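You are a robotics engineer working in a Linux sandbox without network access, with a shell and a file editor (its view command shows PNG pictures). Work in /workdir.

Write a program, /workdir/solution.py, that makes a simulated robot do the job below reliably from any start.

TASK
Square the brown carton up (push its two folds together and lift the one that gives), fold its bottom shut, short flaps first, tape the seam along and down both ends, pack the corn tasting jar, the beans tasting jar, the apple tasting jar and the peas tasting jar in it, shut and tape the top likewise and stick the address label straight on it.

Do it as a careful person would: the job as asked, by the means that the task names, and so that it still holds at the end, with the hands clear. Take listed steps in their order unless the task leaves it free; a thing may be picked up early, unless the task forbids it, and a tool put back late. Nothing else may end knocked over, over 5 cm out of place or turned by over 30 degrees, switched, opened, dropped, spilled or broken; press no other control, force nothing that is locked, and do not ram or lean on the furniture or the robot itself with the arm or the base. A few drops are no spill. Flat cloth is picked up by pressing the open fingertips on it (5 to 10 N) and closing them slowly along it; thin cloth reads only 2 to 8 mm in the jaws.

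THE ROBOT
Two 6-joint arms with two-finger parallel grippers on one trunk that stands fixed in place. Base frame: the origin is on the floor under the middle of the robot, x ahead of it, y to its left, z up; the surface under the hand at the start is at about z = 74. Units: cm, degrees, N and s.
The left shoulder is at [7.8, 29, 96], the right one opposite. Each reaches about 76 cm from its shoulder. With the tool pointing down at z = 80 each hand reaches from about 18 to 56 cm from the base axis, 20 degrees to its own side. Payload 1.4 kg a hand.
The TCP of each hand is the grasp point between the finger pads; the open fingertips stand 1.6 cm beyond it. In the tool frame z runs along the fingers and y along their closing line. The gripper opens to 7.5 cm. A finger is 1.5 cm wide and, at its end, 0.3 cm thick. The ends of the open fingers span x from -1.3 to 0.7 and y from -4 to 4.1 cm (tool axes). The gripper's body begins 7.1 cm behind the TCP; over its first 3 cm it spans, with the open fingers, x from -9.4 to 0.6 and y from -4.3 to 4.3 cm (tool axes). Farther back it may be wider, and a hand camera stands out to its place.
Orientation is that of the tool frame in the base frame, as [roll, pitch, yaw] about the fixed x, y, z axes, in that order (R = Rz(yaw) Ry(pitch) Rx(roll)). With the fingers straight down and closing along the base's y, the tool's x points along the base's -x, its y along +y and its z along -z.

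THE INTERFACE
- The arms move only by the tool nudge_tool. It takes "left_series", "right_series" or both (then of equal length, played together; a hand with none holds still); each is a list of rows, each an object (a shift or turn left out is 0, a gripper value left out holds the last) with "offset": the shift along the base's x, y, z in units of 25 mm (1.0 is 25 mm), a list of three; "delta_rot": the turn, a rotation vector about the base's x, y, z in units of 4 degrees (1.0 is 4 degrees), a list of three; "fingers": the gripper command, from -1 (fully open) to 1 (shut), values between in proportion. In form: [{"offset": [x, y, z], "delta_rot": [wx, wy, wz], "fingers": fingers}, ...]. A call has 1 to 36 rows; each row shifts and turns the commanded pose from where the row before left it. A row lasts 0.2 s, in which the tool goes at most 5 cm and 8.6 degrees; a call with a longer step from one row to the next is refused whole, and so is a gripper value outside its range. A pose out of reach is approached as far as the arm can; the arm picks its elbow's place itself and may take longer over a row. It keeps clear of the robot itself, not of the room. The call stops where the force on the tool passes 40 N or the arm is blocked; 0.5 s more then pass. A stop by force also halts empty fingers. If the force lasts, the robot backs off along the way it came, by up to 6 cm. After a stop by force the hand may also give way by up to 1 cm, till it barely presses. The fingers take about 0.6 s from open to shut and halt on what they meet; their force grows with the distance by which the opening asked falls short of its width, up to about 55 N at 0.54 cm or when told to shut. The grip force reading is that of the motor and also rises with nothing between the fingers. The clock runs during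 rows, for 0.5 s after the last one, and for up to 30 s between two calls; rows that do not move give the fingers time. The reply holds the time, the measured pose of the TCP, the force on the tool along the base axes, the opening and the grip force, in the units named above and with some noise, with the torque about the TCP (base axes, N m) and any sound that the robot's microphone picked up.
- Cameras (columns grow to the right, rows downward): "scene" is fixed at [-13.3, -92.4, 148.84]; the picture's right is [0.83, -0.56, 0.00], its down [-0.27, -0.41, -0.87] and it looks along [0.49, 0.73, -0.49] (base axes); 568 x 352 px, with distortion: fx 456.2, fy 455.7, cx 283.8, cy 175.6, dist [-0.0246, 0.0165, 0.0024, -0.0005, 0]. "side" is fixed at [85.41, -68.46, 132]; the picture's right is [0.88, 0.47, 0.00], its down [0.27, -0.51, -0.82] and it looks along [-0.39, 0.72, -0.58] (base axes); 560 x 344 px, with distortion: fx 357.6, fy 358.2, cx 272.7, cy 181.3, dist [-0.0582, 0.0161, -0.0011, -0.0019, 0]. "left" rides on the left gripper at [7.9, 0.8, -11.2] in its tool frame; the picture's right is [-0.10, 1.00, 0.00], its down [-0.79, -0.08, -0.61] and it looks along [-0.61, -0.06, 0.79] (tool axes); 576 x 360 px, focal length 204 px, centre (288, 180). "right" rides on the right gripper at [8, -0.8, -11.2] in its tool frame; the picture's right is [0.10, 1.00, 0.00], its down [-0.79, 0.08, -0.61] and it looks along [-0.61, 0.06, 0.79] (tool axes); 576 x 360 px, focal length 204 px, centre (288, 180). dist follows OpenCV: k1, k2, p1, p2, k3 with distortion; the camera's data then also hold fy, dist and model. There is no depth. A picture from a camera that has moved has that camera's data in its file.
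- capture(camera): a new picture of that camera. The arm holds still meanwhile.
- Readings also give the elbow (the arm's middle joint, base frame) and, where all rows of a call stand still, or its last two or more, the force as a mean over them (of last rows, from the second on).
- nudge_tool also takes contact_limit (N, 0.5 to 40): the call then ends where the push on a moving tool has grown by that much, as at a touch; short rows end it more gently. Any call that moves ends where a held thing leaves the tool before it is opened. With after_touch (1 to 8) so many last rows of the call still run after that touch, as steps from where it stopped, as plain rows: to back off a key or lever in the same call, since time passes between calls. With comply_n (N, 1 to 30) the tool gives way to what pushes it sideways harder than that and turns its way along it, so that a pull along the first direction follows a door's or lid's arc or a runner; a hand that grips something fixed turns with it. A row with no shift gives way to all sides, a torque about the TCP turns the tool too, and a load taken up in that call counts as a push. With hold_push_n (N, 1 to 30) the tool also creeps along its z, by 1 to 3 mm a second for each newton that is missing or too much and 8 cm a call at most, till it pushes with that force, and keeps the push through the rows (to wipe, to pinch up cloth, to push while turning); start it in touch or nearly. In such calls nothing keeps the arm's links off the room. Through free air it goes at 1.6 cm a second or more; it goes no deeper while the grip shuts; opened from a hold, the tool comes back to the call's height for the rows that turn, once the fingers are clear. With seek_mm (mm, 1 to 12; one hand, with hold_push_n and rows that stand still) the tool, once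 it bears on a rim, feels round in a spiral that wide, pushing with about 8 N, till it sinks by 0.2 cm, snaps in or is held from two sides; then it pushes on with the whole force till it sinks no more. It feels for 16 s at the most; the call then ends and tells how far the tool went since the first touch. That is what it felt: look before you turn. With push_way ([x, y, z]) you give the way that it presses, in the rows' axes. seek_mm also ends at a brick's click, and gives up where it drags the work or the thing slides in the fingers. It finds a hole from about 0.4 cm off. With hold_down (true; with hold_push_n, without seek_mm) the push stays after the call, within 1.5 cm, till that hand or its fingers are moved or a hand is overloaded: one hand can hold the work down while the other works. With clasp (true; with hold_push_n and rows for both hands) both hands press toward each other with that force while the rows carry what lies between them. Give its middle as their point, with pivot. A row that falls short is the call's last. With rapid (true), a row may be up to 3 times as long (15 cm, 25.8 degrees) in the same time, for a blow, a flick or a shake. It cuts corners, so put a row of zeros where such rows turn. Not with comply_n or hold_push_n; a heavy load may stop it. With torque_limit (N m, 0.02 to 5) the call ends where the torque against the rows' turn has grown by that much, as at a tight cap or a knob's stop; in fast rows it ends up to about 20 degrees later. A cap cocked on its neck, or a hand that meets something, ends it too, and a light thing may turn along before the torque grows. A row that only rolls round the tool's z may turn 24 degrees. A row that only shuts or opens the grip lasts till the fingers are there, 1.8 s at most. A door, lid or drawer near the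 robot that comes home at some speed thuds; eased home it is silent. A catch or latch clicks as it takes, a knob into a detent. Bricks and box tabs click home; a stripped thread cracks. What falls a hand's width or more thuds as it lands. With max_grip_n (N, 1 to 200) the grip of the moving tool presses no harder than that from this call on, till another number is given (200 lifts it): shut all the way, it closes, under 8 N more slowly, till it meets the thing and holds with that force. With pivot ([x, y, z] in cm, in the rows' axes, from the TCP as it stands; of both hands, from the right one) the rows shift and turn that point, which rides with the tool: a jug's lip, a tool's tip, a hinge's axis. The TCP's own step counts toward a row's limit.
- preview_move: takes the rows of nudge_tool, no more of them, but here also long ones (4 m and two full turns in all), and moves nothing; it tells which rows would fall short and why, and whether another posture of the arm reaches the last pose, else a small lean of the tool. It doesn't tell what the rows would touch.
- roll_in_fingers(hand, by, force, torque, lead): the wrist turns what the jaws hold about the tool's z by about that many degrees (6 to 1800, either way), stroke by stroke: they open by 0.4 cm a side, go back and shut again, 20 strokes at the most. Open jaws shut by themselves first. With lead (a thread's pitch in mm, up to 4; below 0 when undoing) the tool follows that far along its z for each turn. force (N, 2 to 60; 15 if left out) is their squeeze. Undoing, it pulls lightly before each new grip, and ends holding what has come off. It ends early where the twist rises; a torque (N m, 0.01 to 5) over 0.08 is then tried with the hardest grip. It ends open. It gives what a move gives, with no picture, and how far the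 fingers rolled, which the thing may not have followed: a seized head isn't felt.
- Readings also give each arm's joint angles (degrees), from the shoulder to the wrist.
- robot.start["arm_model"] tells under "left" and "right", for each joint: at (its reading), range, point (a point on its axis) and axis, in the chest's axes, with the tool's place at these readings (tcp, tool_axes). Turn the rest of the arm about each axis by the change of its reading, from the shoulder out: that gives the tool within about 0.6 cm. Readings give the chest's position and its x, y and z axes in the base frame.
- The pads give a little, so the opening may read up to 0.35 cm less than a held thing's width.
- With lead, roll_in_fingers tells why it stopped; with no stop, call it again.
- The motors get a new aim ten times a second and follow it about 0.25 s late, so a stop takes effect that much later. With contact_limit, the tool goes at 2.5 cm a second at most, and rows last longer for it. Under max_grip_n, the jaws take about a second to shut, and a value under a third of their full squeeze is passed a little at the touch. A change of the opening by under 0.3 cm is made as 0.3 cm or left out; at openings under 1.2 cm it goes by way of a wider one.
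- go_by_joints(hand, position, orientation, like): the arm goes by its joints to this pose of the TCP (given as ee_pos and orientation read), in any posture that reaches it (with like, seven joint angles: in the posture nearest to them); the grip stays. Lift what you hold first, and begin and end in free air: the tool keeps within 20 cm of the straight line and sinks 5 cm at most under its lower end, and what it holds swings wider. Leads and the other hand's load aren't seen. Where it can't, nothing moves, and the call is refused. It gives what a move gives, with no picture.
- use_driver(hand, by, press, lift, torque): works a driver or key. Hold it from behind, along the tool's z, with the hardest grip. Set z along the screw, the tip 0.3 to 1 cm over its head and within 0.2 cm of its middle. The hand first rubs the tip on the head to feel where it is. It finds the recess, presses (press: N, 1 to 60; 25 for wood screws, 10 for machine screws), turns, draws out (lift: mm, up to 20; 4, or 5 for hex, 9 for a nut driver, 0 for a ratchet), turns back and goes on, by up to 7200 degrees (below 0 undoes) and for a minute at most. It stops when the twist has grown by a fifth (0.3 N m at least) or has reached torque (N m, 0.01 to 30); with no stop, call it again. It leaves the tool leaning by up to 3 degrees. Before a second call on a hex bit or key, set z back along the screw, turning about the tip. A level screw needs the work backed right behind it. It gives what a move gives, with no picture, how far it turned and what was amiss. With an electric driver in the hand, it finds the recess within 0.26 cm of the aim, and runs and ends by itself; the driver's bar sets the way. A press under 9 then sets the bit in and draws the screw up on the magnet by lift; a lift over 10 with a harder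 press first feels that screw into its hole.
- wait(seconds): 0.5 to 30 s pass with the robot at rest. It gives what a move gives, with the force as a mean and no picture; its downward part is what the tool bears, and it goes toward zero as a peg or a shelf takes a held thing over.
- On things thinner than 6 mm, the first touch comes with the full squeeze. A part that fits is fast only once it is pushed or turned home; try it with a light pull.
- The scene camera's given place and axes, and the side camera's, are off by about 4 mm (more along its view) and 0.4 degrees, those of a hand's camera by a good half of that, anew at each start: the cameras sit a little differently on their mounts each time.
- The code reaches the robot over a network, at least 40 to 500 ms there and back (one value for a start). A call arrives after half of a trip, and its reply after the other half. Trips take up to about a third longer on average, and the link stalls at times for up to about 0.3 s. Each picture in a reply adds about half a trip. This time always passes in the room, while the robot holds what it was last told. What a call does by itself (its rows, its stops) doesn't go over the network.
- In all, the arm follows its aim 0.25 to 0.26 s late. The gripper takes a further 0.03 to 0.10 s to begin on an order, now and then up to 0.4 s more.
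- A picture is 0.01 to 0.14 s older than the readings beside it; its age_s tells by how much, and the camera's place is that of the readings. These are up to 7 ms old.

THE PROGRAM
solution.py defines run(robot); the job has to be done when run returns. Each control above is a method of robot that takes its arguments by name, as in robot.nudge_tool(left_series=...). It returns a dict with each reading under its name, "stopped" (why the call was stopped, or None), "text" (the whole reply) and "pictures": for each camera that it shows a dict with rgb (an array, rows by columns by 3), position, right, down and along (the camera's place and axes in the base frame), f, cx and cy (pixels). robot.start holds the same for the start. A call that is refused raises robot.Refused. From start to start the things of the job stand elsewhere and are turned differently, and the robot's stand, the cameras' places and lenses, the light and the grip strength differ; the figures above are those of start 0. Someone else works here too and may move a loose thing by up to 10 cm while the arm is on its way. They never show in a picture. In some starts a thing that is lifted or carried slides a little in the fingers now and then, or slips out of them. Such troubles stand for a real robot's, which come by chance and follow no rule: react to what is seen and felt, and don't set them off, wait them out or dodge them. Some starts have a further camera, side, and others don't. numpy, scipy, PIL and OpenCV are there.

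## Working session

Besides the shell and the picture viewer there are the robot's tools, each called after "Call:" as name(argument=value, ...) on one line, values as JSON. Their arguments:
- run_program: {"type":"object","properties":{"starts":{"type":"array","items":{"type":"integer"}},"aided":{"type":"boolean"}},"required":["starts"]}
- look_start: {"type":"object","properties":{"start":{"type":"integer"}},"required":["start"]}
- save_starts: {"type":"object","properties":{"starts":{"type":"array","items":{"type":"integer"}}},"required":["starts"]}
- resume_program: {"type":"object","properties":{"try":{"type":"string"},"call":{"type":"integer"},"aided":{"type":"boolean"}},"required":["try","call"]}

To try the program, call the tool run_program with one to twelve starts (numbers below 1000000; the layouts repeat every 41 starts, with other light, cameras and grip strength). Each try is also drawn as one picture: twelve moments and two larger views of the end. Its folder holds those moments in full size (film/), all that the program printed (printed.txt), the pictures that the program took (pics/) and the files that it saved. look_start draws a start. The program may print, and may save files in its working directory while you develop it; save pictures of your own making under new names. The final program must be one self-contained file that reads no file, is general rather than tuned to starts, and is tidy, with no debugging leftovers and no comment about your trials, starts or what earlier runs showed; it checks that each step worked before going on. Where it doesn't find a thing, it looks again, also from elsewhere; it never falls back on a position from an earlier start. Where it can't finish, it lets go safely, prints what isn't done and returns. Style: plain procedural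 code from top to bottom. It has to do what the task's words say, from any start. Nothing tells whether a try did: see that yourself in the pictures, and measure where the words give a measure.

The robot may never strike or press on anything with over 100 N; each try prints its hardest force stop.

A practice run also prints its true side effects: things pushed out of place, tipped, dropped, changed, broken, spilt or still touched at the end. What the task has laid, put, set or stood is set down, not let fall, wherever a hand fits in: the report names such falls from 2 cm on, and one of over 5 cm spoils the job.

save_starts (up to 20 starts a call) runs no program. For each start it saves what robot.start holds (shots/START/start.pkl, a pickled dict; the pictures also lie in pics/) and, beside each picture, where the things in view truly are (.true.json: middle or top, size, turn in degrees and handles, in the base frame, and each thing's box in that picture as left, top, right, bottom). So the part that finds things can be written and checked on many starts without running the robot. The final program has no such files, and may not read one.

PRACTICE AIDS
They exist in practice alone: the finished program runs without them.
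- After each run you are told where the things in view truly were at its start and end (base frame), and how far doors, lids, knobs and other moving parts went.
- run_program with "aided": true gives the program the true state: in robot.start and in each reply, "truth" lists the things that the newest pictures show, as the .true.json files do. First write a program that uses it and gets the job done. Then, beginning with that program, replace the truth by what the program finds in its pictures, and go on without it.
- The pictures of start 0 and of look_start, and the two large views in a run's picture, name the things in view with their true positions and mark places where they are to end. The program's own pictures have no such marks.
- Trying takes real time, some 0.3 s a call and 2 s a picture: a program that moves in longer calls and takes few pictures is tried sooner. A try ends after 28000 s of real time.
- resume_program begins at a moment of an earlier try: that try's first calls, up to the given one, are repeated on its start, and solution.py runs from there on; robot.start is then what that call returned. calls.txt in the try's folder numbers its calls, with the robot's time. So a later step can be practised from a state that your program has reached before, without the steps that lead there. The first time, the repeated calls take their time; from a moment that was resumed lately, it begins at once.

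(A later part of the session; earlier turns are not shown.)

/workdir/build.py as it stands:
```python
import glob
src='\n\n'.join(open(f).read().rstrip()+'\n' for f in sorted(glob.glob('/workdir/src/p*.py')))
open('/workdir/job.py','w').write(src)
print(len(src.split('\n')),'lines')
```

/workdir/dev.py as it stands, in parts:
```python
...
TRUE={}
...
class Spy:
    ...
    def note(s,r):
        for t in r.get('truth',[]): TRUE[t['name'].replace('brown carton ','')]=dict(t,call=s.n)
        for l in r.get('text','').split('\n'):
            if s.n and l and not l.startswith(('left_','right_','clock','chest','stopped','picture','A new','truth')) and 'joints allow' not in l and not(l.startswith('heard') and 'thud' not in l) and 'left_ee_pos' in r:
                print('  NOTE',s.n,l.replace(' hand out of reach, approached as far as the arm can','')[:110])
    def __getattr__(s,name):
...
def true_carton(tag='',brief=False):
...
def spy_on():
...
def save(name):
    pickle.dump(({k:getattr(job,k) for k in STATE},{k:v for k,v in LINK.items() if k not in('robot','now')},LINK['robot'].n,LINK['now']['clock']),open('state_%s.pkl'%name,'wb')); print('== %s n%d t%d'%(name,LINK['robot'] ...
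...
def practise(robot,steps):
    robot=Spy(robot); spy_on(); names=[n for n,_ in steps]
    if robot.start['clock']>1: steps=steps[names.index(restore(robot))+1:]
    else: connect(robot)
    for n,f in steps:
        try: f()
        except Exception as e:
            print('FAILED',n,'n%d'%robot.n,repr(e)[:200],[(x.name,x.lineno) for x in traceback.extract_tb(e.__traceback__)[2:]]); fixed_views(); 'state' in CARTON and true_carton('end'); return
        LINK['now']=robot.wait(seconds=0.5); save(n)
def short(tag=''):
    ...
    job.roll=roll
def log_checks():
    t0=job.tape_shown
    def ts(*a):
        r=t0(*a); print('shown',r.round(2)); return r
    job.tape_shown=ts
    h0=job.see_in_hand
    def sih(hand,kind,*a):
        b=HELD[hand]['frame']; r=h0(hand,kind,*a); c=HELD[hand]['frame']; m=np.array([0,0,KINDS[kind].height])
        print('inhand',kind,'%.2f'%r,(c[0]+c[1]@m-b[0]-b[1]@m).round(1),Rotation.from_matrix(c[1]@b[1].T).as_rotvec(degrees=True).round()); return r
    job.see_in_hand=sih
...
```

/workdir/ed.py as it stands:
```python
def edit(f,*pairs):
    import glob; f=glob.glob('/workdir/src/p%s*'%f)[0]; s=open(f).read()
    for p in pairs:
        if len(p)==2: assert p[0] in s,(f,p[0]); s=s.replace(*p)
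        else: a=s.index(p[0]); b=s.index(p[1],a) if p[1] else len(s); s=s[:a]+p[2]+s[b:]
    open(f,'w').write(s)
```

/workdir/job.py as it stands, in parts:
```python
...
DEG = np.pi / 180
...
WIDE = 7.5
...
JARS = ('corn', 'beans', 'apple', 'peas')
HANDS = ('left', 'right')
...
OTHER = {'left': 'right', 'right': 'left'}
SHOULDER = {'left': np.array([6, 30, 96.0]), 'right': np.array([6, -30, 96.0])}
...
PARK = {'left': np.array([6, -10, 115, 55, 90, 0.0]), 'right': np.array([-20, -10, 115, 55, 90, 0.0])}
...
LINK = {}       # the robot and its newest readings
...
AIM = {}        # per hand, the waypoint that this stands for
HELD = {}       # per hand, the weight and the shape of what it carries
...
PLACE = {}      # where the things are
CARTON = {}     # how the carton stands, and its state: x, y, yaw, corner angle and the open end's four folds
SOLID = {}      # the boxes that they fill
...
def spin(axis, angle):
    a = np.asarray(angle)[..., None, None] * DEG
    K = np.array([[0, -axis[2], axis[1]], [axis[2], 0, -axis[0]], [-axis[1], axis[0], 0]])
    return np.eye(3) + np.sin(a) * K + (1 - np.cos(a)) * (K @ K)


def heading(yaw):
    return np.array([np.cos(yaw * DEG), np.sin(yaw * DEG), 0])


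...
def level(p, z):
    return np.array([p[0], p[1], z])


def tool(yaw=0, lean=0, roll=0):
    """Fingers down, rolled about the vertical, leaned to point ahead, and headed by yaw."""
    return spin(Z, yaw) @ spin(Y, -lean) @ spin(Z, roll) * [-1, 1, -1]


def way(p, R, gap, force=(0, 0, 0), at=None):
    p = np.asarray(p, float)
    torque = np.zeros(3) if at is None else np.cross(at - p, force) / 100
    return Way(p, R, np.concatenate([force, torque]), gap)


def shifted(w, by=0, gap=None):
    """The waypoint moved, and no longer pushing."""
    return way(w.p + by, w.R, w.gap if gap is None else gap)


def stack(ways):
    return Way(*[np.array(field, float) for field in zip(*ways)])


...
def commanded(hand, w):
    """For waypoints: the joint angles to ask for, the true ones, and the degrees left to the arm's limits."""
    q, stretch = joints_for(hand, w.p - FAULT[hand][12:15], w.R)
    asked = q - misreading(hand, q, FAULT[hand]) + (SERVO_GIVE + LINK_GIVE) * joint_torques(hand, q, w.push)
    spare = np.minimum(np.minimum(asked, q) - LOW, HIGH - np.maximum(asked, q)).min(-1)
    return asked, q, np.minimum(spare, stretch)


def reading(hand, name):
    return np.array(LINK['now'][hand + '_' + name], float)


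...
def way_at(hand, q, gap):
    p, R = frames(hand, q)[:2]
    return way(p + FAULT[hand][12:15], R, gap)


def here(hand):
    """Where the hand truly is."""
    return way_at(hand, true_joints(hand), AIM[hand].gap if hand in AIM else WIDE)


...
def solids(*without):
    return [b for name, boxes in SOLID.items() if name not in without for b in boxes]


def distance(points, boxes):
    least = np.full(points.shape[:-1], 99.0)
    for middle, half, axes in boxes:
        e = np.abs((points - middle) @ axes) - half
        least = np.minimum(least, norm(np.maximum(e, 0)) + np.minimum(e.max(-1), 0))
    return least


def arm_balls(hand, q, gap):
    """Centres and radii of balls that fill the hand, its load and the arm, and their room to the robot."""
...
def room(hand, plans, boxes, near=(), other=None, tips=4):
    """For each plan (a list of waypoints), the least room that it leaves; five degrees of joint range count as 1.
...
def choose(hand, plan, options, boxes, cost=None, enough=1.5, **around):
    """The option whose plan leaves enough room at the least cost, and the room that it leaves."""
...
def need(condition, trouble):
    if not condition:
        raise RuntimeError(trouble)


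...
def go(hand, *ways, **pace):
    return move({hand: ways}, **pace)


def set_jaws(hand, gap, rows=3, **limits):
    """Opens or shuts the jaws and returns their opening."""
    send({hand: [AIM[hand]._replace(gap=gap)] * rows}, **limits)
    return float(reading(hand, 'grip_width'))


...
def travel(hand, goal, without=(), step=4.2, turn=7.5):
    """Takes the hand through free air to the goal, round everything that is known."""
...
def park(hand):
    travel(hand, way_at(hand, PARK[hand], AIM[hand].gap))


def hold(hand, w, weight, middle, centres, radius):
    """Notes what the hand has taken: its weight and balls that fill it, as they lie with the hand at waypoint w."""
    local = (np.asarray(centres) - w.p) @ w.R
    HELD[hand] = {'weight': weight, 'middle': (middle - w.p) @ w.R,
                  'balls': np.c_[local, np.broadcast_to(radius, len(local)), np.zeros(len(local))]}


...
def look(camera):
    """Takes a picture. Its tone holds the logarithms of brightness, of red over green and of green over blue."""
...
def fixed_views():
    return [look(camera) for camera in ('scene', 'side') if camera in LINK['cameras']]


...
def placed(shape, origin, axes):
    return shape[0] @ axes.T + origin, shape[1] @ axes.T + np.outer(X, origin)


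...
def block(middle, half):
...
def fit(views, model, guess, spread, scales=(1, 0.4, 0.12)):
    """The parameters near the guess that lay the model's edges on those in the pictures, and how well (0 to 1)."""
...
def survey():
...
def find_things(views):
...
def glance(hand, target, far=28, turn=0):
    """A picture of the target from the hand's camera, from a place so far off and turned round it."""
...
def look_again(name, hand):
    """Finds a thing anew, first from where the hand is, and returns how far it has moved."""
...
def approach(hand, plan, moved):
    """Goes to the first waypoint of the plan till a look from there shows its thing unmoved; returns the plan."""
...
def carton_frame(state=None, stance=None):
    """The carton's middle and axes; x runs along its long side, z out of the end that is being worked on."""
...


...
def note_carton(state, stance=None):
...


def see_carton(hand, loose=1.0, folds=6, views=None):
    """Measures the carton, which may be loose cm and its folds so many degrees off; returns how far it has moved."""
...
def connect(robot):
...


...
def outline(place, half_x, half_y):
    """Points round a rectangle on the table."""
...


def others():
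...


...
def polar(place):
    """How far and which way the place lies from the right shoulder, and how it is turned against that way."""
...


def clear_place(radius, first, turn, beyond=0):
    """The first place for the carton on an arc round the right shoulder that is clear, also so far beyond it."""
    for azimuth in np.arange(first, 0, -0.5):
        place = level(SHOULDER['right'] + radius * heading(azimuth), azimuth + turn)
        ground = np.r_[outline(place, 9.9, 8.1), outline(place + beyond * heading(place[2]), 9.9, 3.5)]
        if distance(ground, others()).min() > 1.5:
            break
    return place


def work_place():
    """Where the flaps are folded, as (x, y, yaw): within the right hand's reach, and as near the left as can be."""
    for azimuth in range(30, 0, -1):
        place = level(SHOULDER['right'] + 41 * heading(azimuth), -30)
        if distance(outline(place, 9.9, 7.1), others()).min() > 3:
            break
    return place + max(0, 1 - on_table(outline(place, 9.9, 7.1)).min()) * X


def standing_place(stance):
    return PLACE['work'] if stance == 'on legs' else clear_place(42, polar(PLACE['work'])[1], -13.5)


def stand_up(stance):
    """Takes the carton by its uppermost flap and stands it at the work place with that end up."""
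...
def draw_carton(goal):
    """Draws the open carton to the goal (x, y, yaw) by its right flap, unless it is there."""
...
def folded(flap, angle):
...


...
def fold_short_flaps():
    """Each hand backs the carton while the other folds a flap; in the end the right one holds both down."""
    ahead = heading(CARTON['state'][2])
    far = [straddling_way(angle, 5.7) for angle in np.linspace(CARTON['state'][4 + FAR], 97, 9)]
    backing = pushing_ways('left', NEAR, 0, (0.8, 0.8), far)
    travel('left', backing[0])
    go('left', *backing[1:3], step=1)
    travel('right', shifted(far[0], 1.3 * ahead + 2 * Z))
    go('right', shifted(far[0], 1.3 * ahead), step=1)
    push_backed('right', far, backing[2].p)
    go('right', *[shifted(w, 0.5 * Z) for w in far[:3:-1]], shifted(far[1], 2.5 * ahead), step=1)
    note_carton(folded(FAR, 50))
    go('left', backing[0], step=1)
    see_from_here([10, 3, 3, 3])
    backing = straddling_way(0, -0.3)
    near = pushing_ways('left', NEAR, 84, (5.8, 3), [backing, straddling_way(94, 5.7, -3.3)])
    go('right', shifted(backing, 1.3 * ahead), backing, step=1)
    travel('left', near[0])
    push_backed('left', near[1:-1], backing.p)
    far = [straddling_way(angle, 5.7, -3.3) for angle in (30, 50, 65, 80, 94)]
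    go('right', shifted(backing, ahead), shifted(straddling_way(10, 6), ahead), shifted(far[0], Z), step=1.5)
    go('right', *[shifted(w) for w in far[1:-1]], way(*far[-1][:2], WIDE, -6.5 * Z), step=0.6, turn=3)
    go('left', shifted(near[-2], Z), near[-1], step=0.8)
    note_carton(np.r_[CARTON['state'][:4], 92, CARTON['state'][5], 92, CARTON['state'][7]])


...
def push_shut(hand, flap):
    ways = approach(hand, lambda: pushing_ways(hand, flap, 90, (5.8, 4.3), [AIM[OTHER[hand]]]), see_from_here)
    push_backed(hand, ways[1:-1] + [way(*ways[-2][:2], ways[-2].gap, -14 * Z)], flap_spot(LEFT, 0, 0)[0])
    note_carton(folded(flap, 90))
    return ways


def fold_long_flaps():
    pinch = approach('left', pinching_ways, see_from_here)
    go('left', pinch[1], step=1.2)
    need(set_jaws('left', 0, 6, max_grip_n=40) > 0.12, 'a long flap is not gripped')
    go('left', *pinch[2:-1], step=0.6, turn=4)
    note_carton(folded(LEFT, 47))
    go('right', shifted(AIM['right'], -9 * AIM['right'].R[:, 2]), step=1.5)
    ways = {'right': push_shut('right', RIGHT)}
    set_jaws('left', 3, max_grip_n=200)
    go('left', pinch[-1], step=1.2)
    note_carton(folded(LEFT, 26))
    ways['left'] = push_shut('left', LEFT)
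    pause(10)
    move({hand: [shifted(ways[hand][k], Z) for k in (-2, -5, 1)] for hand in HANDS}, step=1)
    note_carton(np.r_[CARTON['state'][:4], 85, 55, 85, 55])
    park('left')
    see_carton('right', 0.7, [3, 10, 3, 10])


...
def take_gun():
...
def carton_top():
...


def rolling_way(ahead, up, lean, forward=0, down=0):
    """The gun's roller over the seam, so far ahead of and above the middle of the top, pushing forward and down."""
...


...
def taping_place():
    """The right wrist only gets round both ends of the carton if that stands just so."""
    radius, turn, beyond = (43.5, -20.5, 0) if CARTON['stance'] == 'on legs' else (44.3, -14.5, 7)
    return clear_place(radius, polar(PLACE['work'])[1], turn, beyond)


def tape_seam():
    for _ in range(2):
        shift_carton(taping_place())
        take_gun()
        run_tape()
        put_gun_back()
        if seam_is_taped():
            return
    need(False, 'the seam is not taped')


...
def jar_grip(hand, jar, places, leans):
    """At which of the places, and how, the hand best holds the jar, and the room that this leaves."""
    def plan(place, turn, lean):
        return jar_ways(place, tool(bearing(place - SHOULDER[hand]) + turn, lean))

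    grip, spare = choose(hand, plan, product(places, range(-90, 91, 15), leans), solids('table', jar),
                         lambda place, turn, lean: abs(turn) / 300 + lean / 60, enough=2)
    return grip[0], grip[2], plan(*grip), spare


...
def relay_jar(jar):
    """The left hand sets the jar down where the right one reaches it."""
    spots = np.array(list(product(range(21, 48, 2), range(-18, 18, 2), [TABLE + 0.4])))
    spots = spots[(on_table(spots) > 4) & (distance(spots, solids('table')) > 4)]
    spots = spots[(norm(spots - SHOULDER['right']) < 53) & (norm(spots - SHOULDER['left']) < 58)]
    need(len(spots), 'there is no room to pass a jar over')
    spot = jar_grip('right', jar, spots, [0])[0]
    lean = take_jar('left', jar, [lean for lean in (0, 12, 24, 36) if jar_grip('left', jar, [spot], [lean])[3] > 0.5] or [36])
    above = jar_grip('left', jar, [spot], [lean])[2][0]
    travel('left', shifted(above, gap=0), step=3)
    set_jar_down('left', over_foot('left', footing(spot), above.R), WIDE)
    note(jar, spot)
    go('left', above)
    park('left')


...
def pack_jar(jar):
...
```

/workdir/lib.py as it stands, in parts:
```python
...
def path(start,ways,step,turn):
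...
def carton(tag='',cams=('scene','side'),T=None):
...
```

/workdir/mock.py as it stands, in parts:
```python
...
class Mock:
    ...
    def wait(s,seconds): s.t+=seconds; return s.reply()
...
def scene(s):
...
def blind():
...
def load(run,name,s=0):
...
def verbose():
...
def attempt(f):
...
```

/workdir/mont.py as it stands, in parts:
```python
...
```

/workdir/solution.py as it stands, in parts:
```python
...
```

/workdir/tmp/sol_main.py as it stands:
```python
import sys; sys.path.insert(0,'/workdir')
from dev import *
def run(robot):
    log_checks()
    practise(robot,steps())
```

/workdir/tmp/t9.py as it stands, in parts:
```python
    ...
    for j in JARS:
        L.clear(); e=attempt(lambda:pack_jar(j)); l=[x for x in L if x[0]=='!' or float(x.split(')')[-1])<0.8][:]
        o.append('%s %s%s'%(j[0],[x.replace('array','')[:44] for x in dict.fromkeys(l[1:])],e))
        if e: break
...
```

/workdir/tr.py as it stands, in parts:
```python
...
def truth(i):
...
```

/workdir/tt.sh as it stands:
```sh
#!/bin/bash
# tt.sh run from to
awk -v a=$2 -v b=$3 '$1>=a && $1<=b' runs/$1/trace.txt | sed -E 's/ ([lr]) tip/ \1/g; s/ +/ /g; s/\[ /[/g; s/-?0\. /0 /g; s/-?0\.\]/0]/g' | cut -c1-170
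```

View /workdir/tmp/m.png

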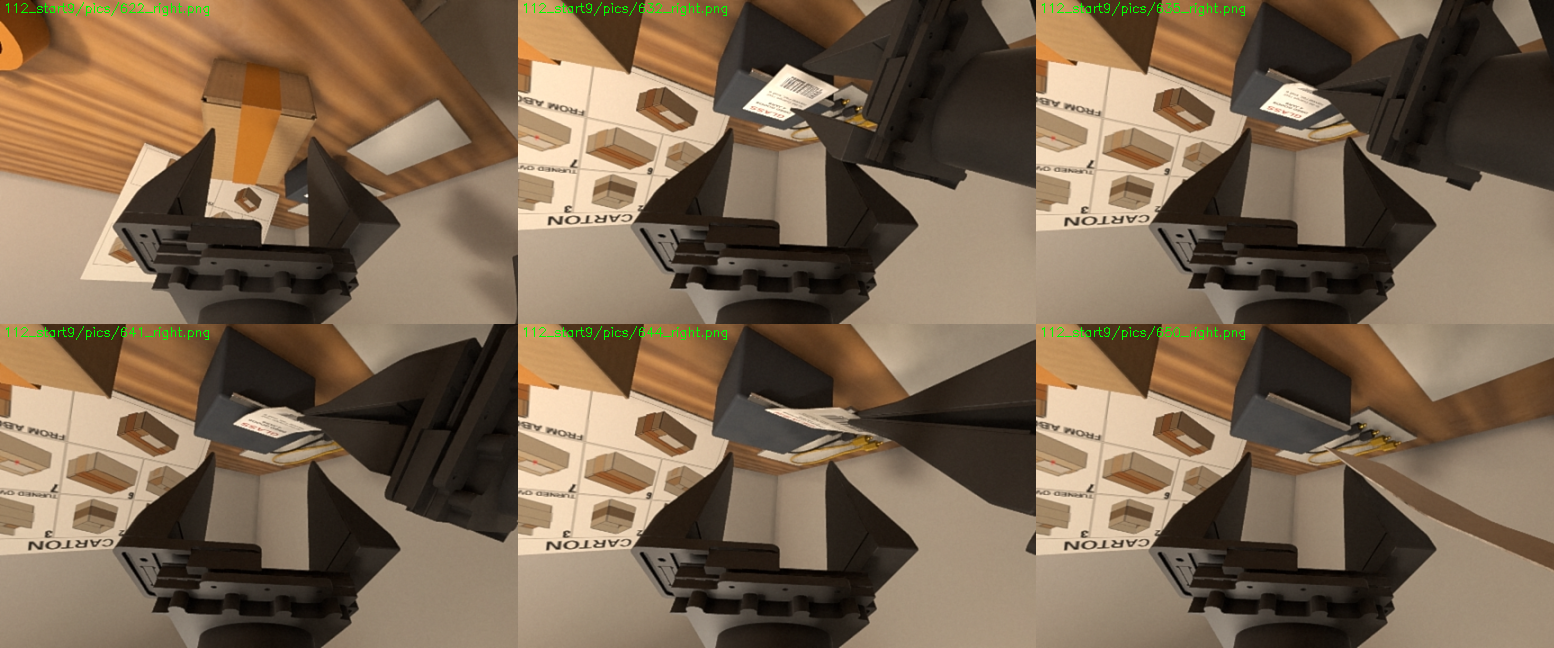

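```bash
cd /workdir && cat > src/pa_label.py <<'EOF'
# ---------------------------------------------------------------- labelling

LABEL = block((0, 0, 0), (5, 3, 0.01))
DROOP = 8       # by so much a pinched label hangs below the line of the fingers


def label_spot():
    """Where the label belongs, as (x, y, yaw): on the left half of the top, along the seam."""
    return CARTON['state'][:3] + 3.3 * heading(CARTON['state'][2] + 90)


def label_way(tip, yaw, tilt, skew, roll, gap=0):
    """The left hand with its fingertips above and below the near end of a label that slopes down by tilt."""
    R = spin(Z, yaw) @ spin(Y, tilt) @ tool(skew, 90, roll)
    return way(tip - R @ [-0.3, 0, 1.6], R, gap)


def peeling_ways(*grip):
    yaw = PLACE['label'][2]
    at = label_way(level(PLACE['label'], 81.7) - 3.4 * heading(yaw), yaw, *grip, 4)
    lifted = [shifted(at, up * Z - back * heading(yaw), 0) for back, up in ((2, 2), (4, 6), (4, 11))]
    return [shifted(at, -5 * at.R[:, 2]), at] + lifted


def laying_ways(place, tilt, *grip):
    """The way from above the place, down about the label's far edge till it lies there, and out from under it."""
    ex, far_edge = heading(place[2]), level(place, carton_top()[2]) + 5 * heading(place[2])
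    laid = [label_way(far_edge + 8.35 * (np.sin(slope) * Z - np.cos(slope) * ex), place[2], tilt, *grip)
            for slope in np.linspace(tilt + DROOP, 6, 4) * DEG]
    clear = [shifted(laid[-1], up * Z - back * ex, 1.3) for back, up in ((0, 0.4), (3.5, 0.6), (5, 5))]
    return [shifted(laid[0], 1.5 * Z)] + laid + clear


def label_grips():
    """How the left hand is to be held (tilt, skew, roll) at the feeder and over the carton."""
    found = []
    for grip in product(range(-60, 31, 15), (90, -90)):
        peel, peel_room = choose('left', peeling_ways, [(tilt, *grip) for tilt in range(15, 61, 5)], solids('label'),
                                 lambda tilt, *_: tilt / 60, near=[SOLID['label']])
        lay, lay_room = choose('left', lambda *grip: laying_ways(label_spot(), *grip),
                               [(tilt, *grip) for tilt in range(20, 41, 5)], solids('carton'),
                               lambda tilt, *_: tilt / 60, near=[SOLID['carton']])
        found.append((min(peel_room, lay_room, 1) - abs(grip[0]) / 100 - peel[0] / 200, peel, lay))
    return max(found)[1:]


def see_label(views, middle, yaw, slope, loose):
    """Where (x, y, yaw) the label is that should be there and slope so, and how well it is seen."""
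    def model(x):
        return placed(LABEL, x[:3], spin(Z, x[3]) @ spin(Y, x[4]))

    x, score = fit(views, model, np.r_[middle, yaw, slope], [0.5, 0.5, 0.3 * loose, 4, 3 * loose])
    return level(x, x[3]), score


def fetch_label():
    """Peels the label off and holds it over the carton; returns the ways that lay it there."""
    for _ in range(3):
        _, at, *lifted = approach('left', lambda: peeling_ways(*label_grips()[0]), lambda: look_again('label', 'left'))
        grip = label_grips()[1]
        go('left', at, step=1)
        set_jaws('left', 0, 5, max_grip_n=200)
        go('left', *lifted, step=0.6)
        free_end = spin(Z, PLACE['label'][2]) @ spin(Y, label_grips()[0][0] + DROOP) @ (7.5 * X)
        hold('left', at, 0, at.p, [at.p + free_end], 2.7)
        travel('left', shifted(laying_ways(label_spot(), *grip)[0], 3 * Z), step=3)
        go('left', laying_ways(label_spot(), *grip)[0], step=1)
        del HELD['left']
        aimed, slope = label_spot(), grip[0] + DROOP
        middle = AIM['left'].p + AIM['left'].R @ [-0.3, 0, 1.6] + spin(Z, aimed[2]) @ spin(Y, slope) @ (3.4 * X)
        views = [glance('right', middle, 22, 30)] + fixed_views()
        seen, score = see_label(views, middle, aimed[2], slope, 1)
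        if score > 0.3:
            see_carton(None, 0.7, 1, views)
            return laying_ways(label_spot() - seen + level(middle, aimed[2]), *grip)
    need(False, 'the label is not gripped')


def rubbing_ways(start, end, gap, turns):
    """The right hand's way down on the label, along it and up."""
    def plan(turn, lean):
        R = tool(place[2] + turn, lean)
        spots = [level(place, carton_top()[2]) + along * heading(place[2]) for along in (start, end)]
        first, last = (way(spot - R @ [0.6, 0, 1.6], R, gap, -9 * Z, spot) for spot in spots)
        return [shifted(first, 4 * Z), shifted(first, 0.7 * Z), first, last, shifted(last, 0.7 * Z), shifted(last, 4 * Z)]

    place = label_spot()
    return plan(*choose('right', plan, product(turns, range(15, 56, 5)), others(),
                        lambda turn, lean: (abs(turn) + abs(lean - 50)) / 100, near=[SOLID['carton']], other=[AIM['left']])[0])


def stick_label():
    *laid, opened, out, clear = fetch_label()
    go('left', *laid, step=0.4)
    above, *pressed, _, _ = rubbing_ways(3, 2, 2.5, range(0, 106, 15))
    travel('right', above)
    go('right', *pressed, step=0.6)
    go('left', opened, opened, opened, out, step=0.4)
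    go('left', clear, step=1)
    go('right', shifted(pressed[-1], 0.7 * Z), above, step=1)
    park('left')
    for gap, start, end in ((3.6, 2, -4.4), (3.6, 0, 4.4), (1.2, 4.4, -4.4)):
        ways = rubbing_ways(start, end, gap, (0, 15))
        travel('right', ways[0])
        go('right', *ways[1:], step=0.5)
    views = [glance('right', carton_top(), 24)] + fixed_views()
    see_carton('right', 0.7, 1, views)
    aimed = label_spot()
    seen, score = see_label(views, level(aimed, carton_top()[2]), aimed[2], 0, 0)
    need(score > 0.3 and (np.abs(seen - aimed) < [1.5, 1.5, 6]).all(), 'the label does not lie straight on the carton')
EOF
python3 build.py; cat > tmp/t10.py <<'EOF'
import sys; sys.path.insert(0,'/workdir')
from mock import *
blind(); L=verbose(); job.see_label=lambda v,m,y,*a:(level(m,y),1)
for s in map(int,sys.argv[1:]):
    scene(s); del SOLID['flat carton']; PLACE['work']=work_place()
    for j in JARS: del SOLID[j]
    CARTON['stance']='upright'; note_carton(np.r_[taping_place(),[90]*5]); t=time.time(); g=label_grips(); t=time.time()-t
    r=room('left',[peeling_ways(*g[0])],solids('label'),near=[SOLID['label']])[0],room('left',[laying_ways(label_spot(),*g[1])],solids('carton'),near=[SOLID['carton']])[0]
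    job.label_grips=lambda:g; L.clear(); e=attempt(stick_label)
    print(s,CARTON['state'][:3].round().astype(int),PLACE['label'].round().astype(int),*g,'%.1f %.1f'%r,*[x for x in dict.fromkeys(L) if x[0]=='!' or float(x.split(')')[-1])<0.7],L[1:2],e)
EOF
python3 tmp/t10.py $(seq 0 39) | sed 's/, /,/g'
```

```text
1970 lines
0 [45 -9 13] [61 16  5] (15,0,-90) (30,0,-90) 4.1 1.8 ['r(60,45)1.5'] 
1 [ 47 -13   8] [52  4 -9] (20,0,-90) (30,0,-90) 4.4 1.8 ['r(60,45)1.5'] 
2 [44 -8 15] [58 15  4] (15,0,-90) (30,0,-90) 3.4 1.8 ['r(60,45)1.5'] 
3 [ 50 -30 -14] [ 49  12 -18] (25,0,90) (20,0,90) 2.4 1.0 ['r(30,30)2.1'] 
4 [44 -8 15] [56 16  8] (15,0,-90) (30,0,-90) 3.9 1.8 ['r(60,45)1.5'] 
5 [ 46 -12  10] [64  8 -3] (15,0,-90) (30,0,-90) 3.7 1.8 ['r(60,45)1.5'] 
6 [44 -8 15] [46 16 -1] (20,0,-90) (30,0,-90) 1.6 1.8 ['r(60,45)1.5'] 
7 [44 -8 15] [56 13 11] (15,0,-90) (30,0,-90) 1.3 1.8 ['r(60,45)1.5'] 
8 [44 -8 15] [53 15  2] (20,0,-90) (30,0,-90) 4.7 1.8 ['r(60,45)1.5'] 
9 [44 -8 15] [51 15 -3] (20,0,-90) (30,0,-90) 3.3 1.8 ['r(60,45)1.5'] 
10 [44 -8 15] [56 12 -7] (20,0,-90) (30,0,-90) 4.2 1.8 ['r(60,45)1.5'] 
11 [ 50 -30 -14] [ 51   8 -23] (25,0,90) (20,0,90) 3.9 1.0 ['r(30,30)2.1'] 
12 [44 -8 15] [50 17 -1] (20,0,-90) (30,0,-90) 2.5 1.8 ['r(60,45)1.5'] 
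13 [44 -8 15] [ 46  22 -11] (40,0,-90) (30,0,-90) 2.3 1.8 ['r(60,45)1.5'] 
14 [44 -8 15] [ 49  14 -23] (25,0,-90) (30,0,-90) 2.0 1.8 ['r(60,45)1.5'] 
15 [44 -8 15] [47 18 -1] (20,0,-90) (30,0,-90) 1.5 1.8 ['r(60,45)1.5'] 
16 [44 -8 15] [55  9 12] (60,0,-90) (30,0,-90) 1.1 1.8 ['r(60,45)1.5'] 
17 [ 45 -10  13] [52  8 15] (15,-15,-90) (25,-15,-90) 2.0 1.7 ['r(45,40)1.5'] 
18 [ 45 -10  13] [ 53   8 -10] (20,0,-90) (30,0,-90) 4.2 1.8 ['r(60,45)1.5'] 
19 [ 50 -30 -14] [47 -1  7] (20,-15,-90) (25,-15,-90) 2.3 1.7 ['r(45,40)1.5'] 
20 [ 47 -13   8] [65  5  9] (40,-15,-90) (25,-15,-90) 1.7 1.7 ['r(45,40)1.5'] 
21 [ 50 -22  -4] [55  2  4] (15,0,-90) (25,0,-90) 4.3 1.4 ['r(60,45)1.5'] 
22 [44 -8 15] [48 14  3] (25,0,-90) (30,0,-90) 4.5 1.8 ['r(60,45)1.5'] 
23 [44 -8 15] [ 56  12 -24] (25,0,-90) (30,0,-90) 4.9 1.8 ['r(60,45)1.5'] 
24 [45 -9 14] [57 15 16] (15,0,-90) (30,0,-90) 2.7 1.8 ['r(60,45)1.5'] 
25 [44 -8 15] [58 15 22] (40,0,-90) (30,0,-90) 1.7 1.8 ['r(60,45)1.5'] 
26 [44 -8 15] [ 57  23 -11] (25,0,-90) (30,0,-90) 4.3 1.8 ['r(60,45)1.5'] 
27 [44 -8 15] [ 52  12 -15] (25,0,-90) (30,0,-90) 4.6 1.8 ['r(60,45)1.5'] 
28 [ 50 -30 -14] [ 53   6 -31] (25,0,90) (20,0,90) 5.0 1.0 ['r(30,30)2.1'] 
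29 [44 -8 15] [52 11 -7] (20,0,-90) (30,0,-90) 3.5 1.8 ['r(60,45)1.5'] 
30 [44 -8 15] [43 17 -9] (35,0,-90) (30,0,-90) 1.8 1.8 ['r(60,45)1.5'] 
31 [44 -8 15] [61 13  0] (15,0,-90) (30,0,-90) 3.7 1.8 ['r(60,45)1.5'] 
32 [44 -8 15] [59 13 -5] (20,0,-90) (30,0,-90) 4.7 1.8 ['r(60,45)1.5'] 
33 [44 -8 15] [54 23 21] (15,0,-90) (30,0,-90) 4.3 1.8 ['r(60,45)1.5'] 
34 [ 49 -19   0] [ 59   6 -20] (20,0,-90) (30,0,-90) 4.5 1.7 ['r(60,45)1.5'] 
35 [44 -8 15] [58 10 -7] (15,0,-90) (30,0,-90) 2.6 1.8 ['r(60,45)1.5'] 
36 [44 -8 15] [59 23 21] (15,0,-90) (30,0,-90) 4.7 1.8 ['r(60,45)1.5'] 
37 [ 49 -19   0] [63  5 -9] (15,0,-90) (30,0,-90) 4.3 1.7 ['r(60,45)1.5'] 
38 [ 47 -13   8] [54 14  7] (15,0,-90) (30,0,-90) 4.3 1.8 ['r(60,45)1.5'] 
39 [ 50 -30 -14] [47 19 30] (20,-15,-90) (25,-15,-90) 4.3 1.7 ['r(45,40)1.5'] 
```

```bash
cd /workdir && cat tr.py; cat > tmp/a.py <<'EOF'
import sys; sys.path.insert(0,'/workdir')
from mock import *
print([s for s in range(40) if 'carton leaflet' in truth(s)])
for s in (3,11,19,28,39,21,9):
    scene(s); t=truth(s).get('carton leaflet'); print(s,PLACE['corner'].round(),t and (t['centre'],t['yaw'],t['size']),SOLID['placard'][0][0].round())
load('112_start9','taped2',9); L=verbose(); LINK['robot'].stop=2.1; print(SOLID['placard'])
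take_gun(); o,A=carton_top(),carton_frame()[1]
for sp in [(END+2.5,3.5,33),(END+2.5,-1,28),(END+2,-5.7,19),(END,-5.7,17)]:
    w=stack([rolling_way(*sp)]); c,r,_=arm_balls('right',commanded('right',w)[1],w.gap); l=(c[0]-o)@A; k=np.argsort(-(l[:,0]+r))[:3]; low=l[:,2]-r<-1.5
    print(sp,[(l[i].round(1),r[i]) for i in k],'low',low.any() and (l[low,0]+r[low]).max())
EOF
python3 tmp/a.py; ls tmp/*.pkl; ls -d runs/*/state_found.pkl | sed 's/.*start//; s/\/.*//' | sort -un | tr '\n' ' '
```

```text
import json,glob,pickle,numpy as np
def truth(i):
    T={}
    for f in glob.glob(f'shots/{i}/pics/*.true.json'):
        for t in json.load(open(f))['things']: T[t['name']]=t
    return T
if __name__=='__main__':
    names=set()
    for i in range(40):
        T=truth(i); names|=set(T)
        d=pickle.load(open(f'shots/{i}/start.pkl','rb'))
        g=lambda n:(T[n].get('centre'),T[n].get('yaw')) if n in T else None
        lw=T.get('brown carton left wall'); bw=T.get('brown carton back wall')
        print(i,'in',T['brown carton inside']['top'],T['brown carton inside']['yaw'],T['brown carton inside']['size'],'lab',g('address label'),'board',g('tasting jar board'),[g(n) for n in T if 'tape' in n], d['left_ee_pos'],d['right_ee_pos'],d['chest position'][2],list(d['pictures'])[3:])
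    print(names)
[]
3 [23. 51. -4.] None [ 74. -20.  85.]
11 [23. 47. -4.] None [ 74. -24.  85.]
19 [26. 44. -8.] None [ 73. -30.  85.]
28 [26. 46. -6.] None [ 74. -26.  85.]
39 [13. 56.  4.] None [73. -7. 85.]
21 [28. 44. -2.] None [ 81. -25.  85.]
9 [27. 55. -8.] None [ 73. -19.  85.]
[(array([ 76.51, -11.01,  85.31]), array([ 3. , 26.3, 16. ]), array([[ 0.83,  0.24,  0.5 ],
       [-0.21,  0.97, -0.12],
       [-0.52,  0.  ,  0.86]]))]
(13.55, 3.5, 33) [(array([15.8, -0. , 15.6]), np.float64(2.9)), (array([14.6, -0. ,  5.6]), np.float64(2.9)), (array([14.5, -0. , 13.1]), np.float64(2.9))] low False
(13.55, -1, 28) [(array([16.9, -0. , 10.8]), np.float64(2.9)), (array([15.5, -0. , 13.3]), np.float64(2.9)), (array([15.4, -0. ,  8.5]), np.float64(2.9))] low 17.696676694398217
(13.05, -5.7, 19) [(array([18.2, -0. ,  5.5]), np.float64(2.9)), (array([17.3, -0. ,  8.1]), np.float64(2.9)), (array([16.3, -0. ,  3.4]), np.float64(2.9))] low 17.497631296575328
(11.05, -5.7, 17) [(array([16.6, -0. ,  5.3]), np.float64(2.9)), (array([15.7, -0. ,  8. ]), np.float64(2.9)), (array([14.6, -0. ,  3.2]), np.float64(2.9))] low 15.55957870539303
tmp/cal.pkl
tmp/cal_066_start13.pkl
tmp/cal_066_start3.pkl
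tmp/cal_066_start9.pkl
tmp/f_0.pkl
tmp/f_13.pkl
tmp/f_19.pkl
tmp/f_3.pkl
tmp/f_34.pkl
tmp/f_36.pkl
tmp/f_9.pkl
tmp/g_0.pkl
tmp/g_13.pkl
tmp/g_19.pkl
tmp/g_3.pkl
tmp/g_34.pkl
tmp/g_36.pkl
tmp/g_9.pkl
tmp/log.pkl
tmp/m_13.pkl
tmp/m_3.pkl
tmp/m_9.pkl
tmp/rooms.pkl
tmp/t26.pkl
tmp/truth.pkl
tmp/truthlog.pkl
0 9 21 36 
```

```bash
cd /workdir && python3 - <<'EOF'
from ed import edit
edit(5,("def clear_place(","def work_place():",'''def clear_place(radius, first, turn, beyond=()):
    """A place for the carton on an arc round the right shoulder, as near the first bearing as there is room.

    Beyond lists spots (ahead, height) past the carton's middle at which a tool needs room too.
    """
    def worth(place):
        rooms = [distance(level(place, height) + ahead * heading(place[2]), others()) - 4 for ahead, height in beyond]
        return min(0, distance(outline(place, 9.9, 8.1), others()).min() - 1.5, *rooms) + 0.06 * place[2]

    return max((level(SHOULDER['right'] + radius * heading(a), a + turn) for a in np.arange(first, 0, -0.5)), key=worth)


'''),("clear_place(42, polar(PLACE['work'])[1], -13.5)","clear_place(42, 19, -13.5)"))
edit(8,("    radius, turn, beyond = ","def tape_seam",'''    radius, turn = (43.5, -20.5) if CARTON['stance'] == 'on legs' else (44.3, -14.5)
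    return clear_place(radius, 30, turn, np.array([(14.3, -3.5), (18.2, 5.5)]) + [0, carton_top()[2]])


'''))
edit(9,("lambda place, turn, lean: abs(turn) / 300 + lean / 60, enough=2)","lambda place, turn, lean: abs(turn) / 300 + lean / 60, enough=2,\n                         other=[way_at(OTHER[hand], PARK[OTHER[hand]], WIDE)])"),
("    spot = jar_grip('right', jar, spots, [0])[0]\n","""    spot = max(spots[::1 + len(spots) // 60], key=lambda spot: min(jar_grip(hand, jar, [spot], [0])[3] for hand in HANDS))
    park('right')
"""))
edit(1,("HELD[hand] = {'weight': weight,","HELD[hand] = {'home': w, 'weight': weight,"))
edit(6,("    note_carton(folded(flap, 90))\n    return ways","    need(here(hand).p[2] - AIM[hand].p[2] < 1.3, 'a long flap does not go down')\n    note_carton(folded(flap, 90))\n    return ways"),
("    go('left', shifted(near[-2], Z), near[-1], step=0.8)\n","    go('left', shifted(near[-2], Z), near[-1], step=0.8)\n    need(here('right').p[2] - AIM['right'].p[2] < 1.5, 'the short flaps do not go down')\n"),
("    see_carton('right', 0.7, [3, 10, 3, 10])","    see_carton('right', 0.7, [5, 10, 5, 10])\n    need((CARTON['state'][4:] > [72, 30, 72, 30]).all(), 'the flaps have sprung open')"))
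open('src/pb_run.py','w').write('''# ---------------------------------------------------------------- the job

def fold_shut():
    draw_carton(PLACE['work'])
    fold_short_flaps()
    fold_long_flaps()


def let_go(hand):
    """Stops pushing, sets down what the hand holds, and takes the hand clear."""
    go(hand, shifted(AIM[hand]), step=0.5)
    if hand in HELD:
        home = shifted(HELD[hand]['home'], gap=0)
        travel(hand, shifted(home, 3 * Z), step=2)
        go(hand, home, step=0.4)
        del HELD[hand]
    set_jaws(hand, min(WIDE, reading(hand, 'grip_width') + 1.5))
    park(hand)


def run(robot):
    steps = [('finding the things', lambda: find_things(survey())), ('squaring the carton', square_up),
             ('standing it up', lambda: stand_up('on legs')), ('folding its bottom', fold_shut),
             ('taping its bottom', tape_seam), ('turning it over', turn_over)]
    steps += [('packing the %s jar' % jar, lambda jar=jar: pack_jar(jar)) for jar in JARS]
    steps += [('folding the top', fold_shut), ('taping the top', tape_seam), ('sticking the label on', stick_label)]
    connect(robot)
    for k, (_, step) in enumerate(steps):
        try:
            step()
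        except (RuntimeError, robot.Refused) as trouble:
            print('Stopped: %s. Not done: %s.' % (trouble, ', '.join(name for name, _ in steps[k:])))
            break
    for hand in HANDS:
        try:
            let_go(hand)
        except (RuntimeError, robot.Refused) as trouble:
            print('The %s hand is not clear: %s.' % (hand, trouble))
''')
s=open('dev.py').read()
s=s.replace("""    robot=Spy(robot); spy_on(); names=[n for n,_ in steps]
""","""    out=sys.stdout; sys.stdout=open('log.txt','w',1)
    try: r=practise_(robot,steps)
    finally: sys.stdout=out
    print(r)
def practise_(robot,steps):
    robot=Spy(robot); spy_on(); names=[n for n,_ in steps]
""").replace("""            print('FAILED',n,'n%d'%robot.n,repr(e)[:200],[(x.name,x.lineno) for x in traceback.extract_tb(e.__traceback__)[2:]]); fixed_views(); 'state' in CARTON and true_carton('end'); return
        LINK['now']=robot.wait(seconds=0.5); save(n)""","""            m=' '.join(['FAILED',n,'n%d'%robot.n,repr(e)[:200]]+['%s:%d'%(x.name,x.lineno) for x in traceback.extract_tb(e.__traceback__)[1:] if 'job' in x.filename and x.name not in('need','go','move')]); print(m); save('failed'); [look(h) for h in HANDS]; fixed_views(); 'state' in CARTON and true_carton('end'); return m
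        LINK['now']=robot.wait(seconds=0.5); save(n)
    return 'done'""").replace("'thud' not in l)","'thud' not in l and 'snap' not in l)").replace("'')[:110])","'').replace('a rip','r')[:200])")
s+='''
def log_label():
    s0=job.see_label
    def sl(v,m,y,*a):
        r=s0(v,m,y,*a); t=TRUE['address label']; print('label n%d'%LINK['robot'].n,'exp',m.round(1),round(y,1),'seen',r[0].round(1),'%.2f'%r[1],'true',t['centre'],t['yaw']+90,t['foot_top_z'],t['call']); return r
    job.see_label=sl
'''
open('dev.py','w').write(s)
EOF
sed -i 's/log_checks()/log_checks(); log_label()/' tmp/sol_main.py; cp tmp/sol_main.py solution.py; python3 build.py; sed -i "s/float(x.split(')')\[-1\])<0.8\]\[:\]/0]/; s/dict.fromkeys(l\[1:\])/dict.fromkeys(l)/; s/'%s %s%s'%(j\[0\],/'%s %s %s%s'%(j[0],RL.pop() if RL else '',/" tmp/t9.py; sed -i '3a RL=[]; sd=job.set_jar_down\ndef sjd(h,d,g):\n    if h=="left": hh=HELD.pop(h); RL.append("%d,%d:%.1f"%(*d.p[:2],min(room(h,[[shifted(d,gap=7.5)]],solids("table"))[0],jar_grip("right","x",[d.p],[0])[3]))); HELD[h]=hh\n    sd(h,d,g)\njob.set_jar_down=sjd' tmp/t9.py; (nohup python3 tmp/t9.py 3 5 6 12 15 17 18 19 20 21 22 24 25 30 34 37 38 > tmp/t9.out 2>&1 &)
```

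```text
2017 lines
```

Call:
resume_program(try="112_start9", call=567, aided=true)

```text
start 9: the program ran to its end; ended at 1038 s after 34 calls; force stops 0; side effects: none; picture: runs/113_start9/film.png
truly, at the start (base frame, cm): corn tasting jar middle [33.4, 30.4, 77.9], turned -100.0 degrees; brown carton inside top [35.9, -7.3, 81.1], turned -117.0 degrees; beans tasting jar middle [31.9, 21.5, 77.9], turned -100.0 degrees; apple tasting jar middle [41.9, 28.9, 77.9], turned -100.0 degrees; peas tasting jar middle [40.4, 20.1, 77.9], turned -100.0 degrees; address label middle [51.4, 14.8, 81.5], turned -93.0 degrees; brown carton left bottom flap middle [33.9, -3.1, 74.8], turned to 0.0 degrees (shut 90.0, open 0.0); brown carton front bottom flap middle [32.3, -5.4, 74.2], turned to 0.0 degrees (shut 90.0, open 0.0); brown carton left wall middle [40.7, -6.6, 74.8], turned to 2.0 degrees (shut 90.0, open 0.0); brown carton back bottom flap middle [26.1, -17.4, 75.0], turned to 0.0 degrees (shut 90.0, open 0.0); brown carton right bottom flap middle [25.2, -20.1, 74.4], turned to -0.0 degrees (shut 90.0, open 0.0); brown carton back wall middle [33.3, -21.1, 75.0], turned to 178.0 degrees (shut 90.0, open 0.0); tasting jar board middle [36.9, 25.2, 74.4], turned -100.0 degrees; brown carton left top flap middle [47.4, -10.1, 74.8], turned to 0.0 degrees (shut 90.0, open 0.0); brown carton front top flap middle [46.5, -12.7, 74.2], turned to 0.0 degrees (shut 90.0, open 0.0); brown carton right wall middle [32.0, -23.6, 74.4], turned to 2.0 degrees (shut 90.0, open 0.0)
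truly, at the end (base frame, cm): brown carton middle [48.6, -13.4, 78.7], turned -166.0 degrees; address label middle [46.3, -4.0, 83.5], turned -73.0 degrees; brown carton right top flap middle [40.8, -8.2, 82.9], turned to 89.9 degrees (shut 90.0, open 0.0); brown carton front top flap middle [47.7, -10.1, 83.3], turned to 90.3 degrees (shut 90.0, open 0.0); brown carton back top flap middle [46.0, -3.3, 83.3], turned to 90.3 degrees (shut 90.0, open 0.0); brown carton right wall middle [37.5, -9.0, 78.7], turned to 89.9 degrees (shut 90.0, open 0.0); brown carton left top flap middle [52.9, -5.2, 82.9], turned to 89.9 degrees (shut 90.0, open 0.0); brown carton back wall middle [45.2, 0.0, 78.7], turned to 90.1 degrees (shut 90.0, open 0.0); brown carton left wall middle [56.3, -4.3, 78.7], turned to 89.9 degrees (shut 90.0, open 0.0); tasting jar board middle [36.9, 25.2, 74.4], turned -100.0 degrees; label feeder middle [54.7, 14.6, 77.7], turned -93.0 degrees; black hose plug middle [57.4, 32.8, 75.6], turned 30.0 degrees; yellow hose plug middle [57.8, 36.5, 75.6], turned -19.0 degrees; red tape gun middle [37.8, -43.4, 76.9], turned -4.0 degrees; yellow hose plug middle [58.2, 40.3, 75.6], turned 7.0 degrees; carton leaflet middle [76.3, -9.1, 87.3], turned -104.0 degrees
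truly, parts that move: brown carton left bottom flap turns from 90 (shut) to 0 (open) degrees: 0 at the start, 0 to 0 on the way, 0 at the end; brown carton front bottom flap turns from 90 (shut) to 0 (open) degrees: 0 at the start, 0 to 0 on the way, 0 at the end; brown carton left wall turns from 90 (shut) to 0 (open) degrees: 2 at the start, 2 to 89.9 on the way, 89.9 at the end; brown carton back bottom flap turns from 90 (shut) to 0 (open) degrees: 0 at the start, 0 to 0 on the way, 0 at the end; brown carton right bottom flap turns from 90 (shut) to 0 (open) degrees: -0 at the start, -0 to -0 on the way, -0 at the end; brown carton back wall turns from 90 (shut) to 0 (open) degrees: 178 at the start, 90.1 to 178 on the way, 90.1 at the end; brown carton left top flap turns from 90 (shut) to 0 (open) degrees: 0 at the start, 0 to 90 on the way, 89.9 at the end; brown carton front top flap turns from 90 (shut) to 0 (open) degrees: 0 at the start, 0 to 90.4 on the way, 90.3 at the end
done
```

```bash
cd /workdir && cat tmp/t9.out | sed 's/ \[\]//g' | cut -c1-200; cat runs/113_start9/log.txt; ./tt.sh 113_start9 567 700
```

```text
3 2s c  b 29,-7:2.6 a  p 27,-3:2.9 ['r(5,)3.1'] 
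5 2s c 34,-2:2.9 b 34,-2:2.3 a 34,-2:2.2 p 34,-1:2.5 ['r(5,)3.1'] 
6 3s c 30,0:4.5 b 30,0:4.5 a 30,0:4.5 p 30,0:4.5 ['r(5,)3.1'] 
12 3s c 32,0:2.2 b 32,0:3.7 a 30,0:4.5 p 30,0:4.5 ['r(5,)3.1'] 
15 3s c 32,0:4.1 b 32,0:4.1 a 32,0:4.1 p 32,0:4.1 ['r(5,)3.1'] 
17 3s c 32,0:3.4 b 32,0:3.4 a 30,0:4.5 p 30,0:4.5 ['r(5,)3.1'] 
18 3s c 29,-1:3.1 b 29,-1:3.1 a 29,-1:3.1 p  ['r(5,)3.1'] 
19 2s c  b  a 30,-2:2.9 p 30,-2:2.9 ['r(5,)3.1'] 
20 2s c 39,-3:0.7 b 39,-3:0.7 a 39,-3:0.7 p 39,-3:0.7 ['r(5,)3.1'] 
21 1s c  b  a 31,-11:0.6 p  ['r(5,)3.1'] 
22 3s c 27,-3:2.9 b 29,-1:3.1 a 28,-1:4.7 p 29,-1:3.1 ['r(5,)3.1'] 
24 2s c 33,-1:1.8 b 33,-1:1.8 a 33,-1:1.8 p  ['r(5,)3.1'] 
25 2s c 34,0:2.3 b 34,0:2.3 a 34,0:2.3 p  ['r(5,)3.1'] 
30 3s c 30,0:4.1 b 30,0:4.1 a 30,0:4.1 p 30,0:4.5 ['r(5,)3.1'] 
34 0s c there is no room to pass a jar over['pack_jar:1853', 'relay_jar:1826'] ['r(5,)3.1'] 
37 0s c there is no room to pass a jar over['pack_jar:1853', 'relay_jar:1826'] ['r(5,)3.1'] 
38 2s c  b 31,-7:0.6 a  p 31,-7:0.6 ['r(5,)3.1'] 
label n580 exp [44.1 -4.6 88. ] 14.4 seen [44.6 -4.7 11.8] 0.44 true [44.5, -5.0, 87.9] 14.0 [84.9, 90.9] 580
see 0.38 n580 t976 est 44.0 -8.2 y13 s89 90 90 90 89 | true d0.1 0.2 0.0 r0 0 1 s89 90 90 90 90
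see 0.38 n600 t1036 est 46.8 -7.0 y14 s91 90 90 90 89 | true d0.1 0.3 0.0 r0 0 0 s89 90 90 90 90
label n600 exp [46.  -3.8 83.4] 14.2 seen [46.2 -3.9 16.2] 0.59 true [46.3, -4.0, 83.5] 17.0 [83.5, 83.5] 600
== labelled n601 t1038
568 travel l[43.4 15.6 83.6] d[0 0.2 0.2] F[1 0 0] T[0 0 0] w4.0
569 settle label 1 [51.5 15.4 -2.5] 0.42
570 travel l[43.5 16.2 83.6] d[0 0.2 0.2] F[0 0 1] T[0 0 0] w4.0
571 fetch_label l[48.1 16.1 82.1] d[0 0.2 0.4] F[0 1 1] T[0 0 0] w4.0
572 set_jaws l[48.1 16.1 81.9] d[-0.1 0.2 0.2] F[-3 -1 0] T[0 0 0] w0.0
573 fetch_label l[44.1 16.2 92.9] d[0 0.2 0.2] F[-1 0 0] T[0 0 0] w0.0
574 travel r[32.1 -38.9 96.5] d[-0.2 0.2 0.5] F[1 0 0] T[0 0 0] w7.5
575 travel l[41.7 -4.6 93.4] d[0.2 0.3 0.3] F[0 -1 0] T[0 0 0] w0.0
576 fetch_label l[41.4 -4.7 90.4] d[0 0.3 0.4] F[0 1 0] T[0.1 0 0 ] w0.0
577 travel r[44.8 -9.6 93.8] d[-0.4 0.1 0.3] F[-3 0 -2] T[0 0 0] w7.5
581 stick_label l[39.7 -5.4 84.6] d[0.1 0.1 0.3] F[0 0 1] T[0 0 0] w0.0
582 travel r[45.9 -3.6 88.3] d[-0.4 0.3 0.4] F[3 1 0] T[0 0 0] w2.5
583 stick_label r[45.3 -4. 84. ] d[0 0.2 0.1] F[2 0 7] T[0 0.1 0 ] w2.5
584 stick_label l[36.3 -6.3 85. ] d[0.1 0.2 0.1] F[-1 2 0] T[0 0 0] w1.3
585 stick_label l[35.1 -6.8 89.2] d[0.3 0.2 -0.1] F[0 -3 0] T[0 0 0] w1.3
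586 stick_label r[45.9 -3.8 88.1] d[-0.4 0.1 0.2] F[-2 0 -1] T[0 0 -0.1] w2.5
587 travel l[32.7 28.3 96.3] d[0.2 0.3 0.2] F[1 -1 0] T[0 0 0] w1.3
588 travel r[45.2 -4.2 88.3] d[-0.3 0.2 0.4] F[1 0 -1] T[0 0 0] w3.6
590 stick_label r[39.1 -5.7 88.3] d[-0.3 0.3 0.4] F[1 0 -1] T[0 0 0] w3.6
591 travel r[43.4 -4.7 88.4] d[-0.3 0.2 0.5] F[-2 -1 0] T[0 0 0] w3.6
593 stick_label r[47.5 -3.5 88.2] d[-0.4 0.3 0.3] F[1 0 -1] T[0 0 0] w3.6
594 travel r[47.5 -3.6 88.2] d[-0.4 0.3 0.3] F[1 1 0] T[0 0 0] w1.2
596 stick_label r[39.1 -5.8 88. ] d[-0.2 0.2 0.1] F[0 0 0] T[0 0 0] w1.2
597 travel r[40.3 -9.9 92.5] d[-0.4 0.2 0.3] F[-1 -2 -1] T[0 0 0] w7.5
```

```bash
cd /workdir && python3 mont.py tmp/m.png 2 1.1 $(ls runs/113_start9/pics/*left.png | head -1) $(ls runs/113_start9/pics/*right.png) $(ls runs/113_start9/pics/*side.png | tail -1); grep -n snap runs/11[0-3]_start9/printed.txt | cut -c1-60
```

```text
runs/112_start9/printed.txt:19:550 -10.5 -6.1 49 8.5 1 -> -1
runs/112_start9/printed.txt:22:553 -10.8 -6 38 7.6 1 -> -10.
```

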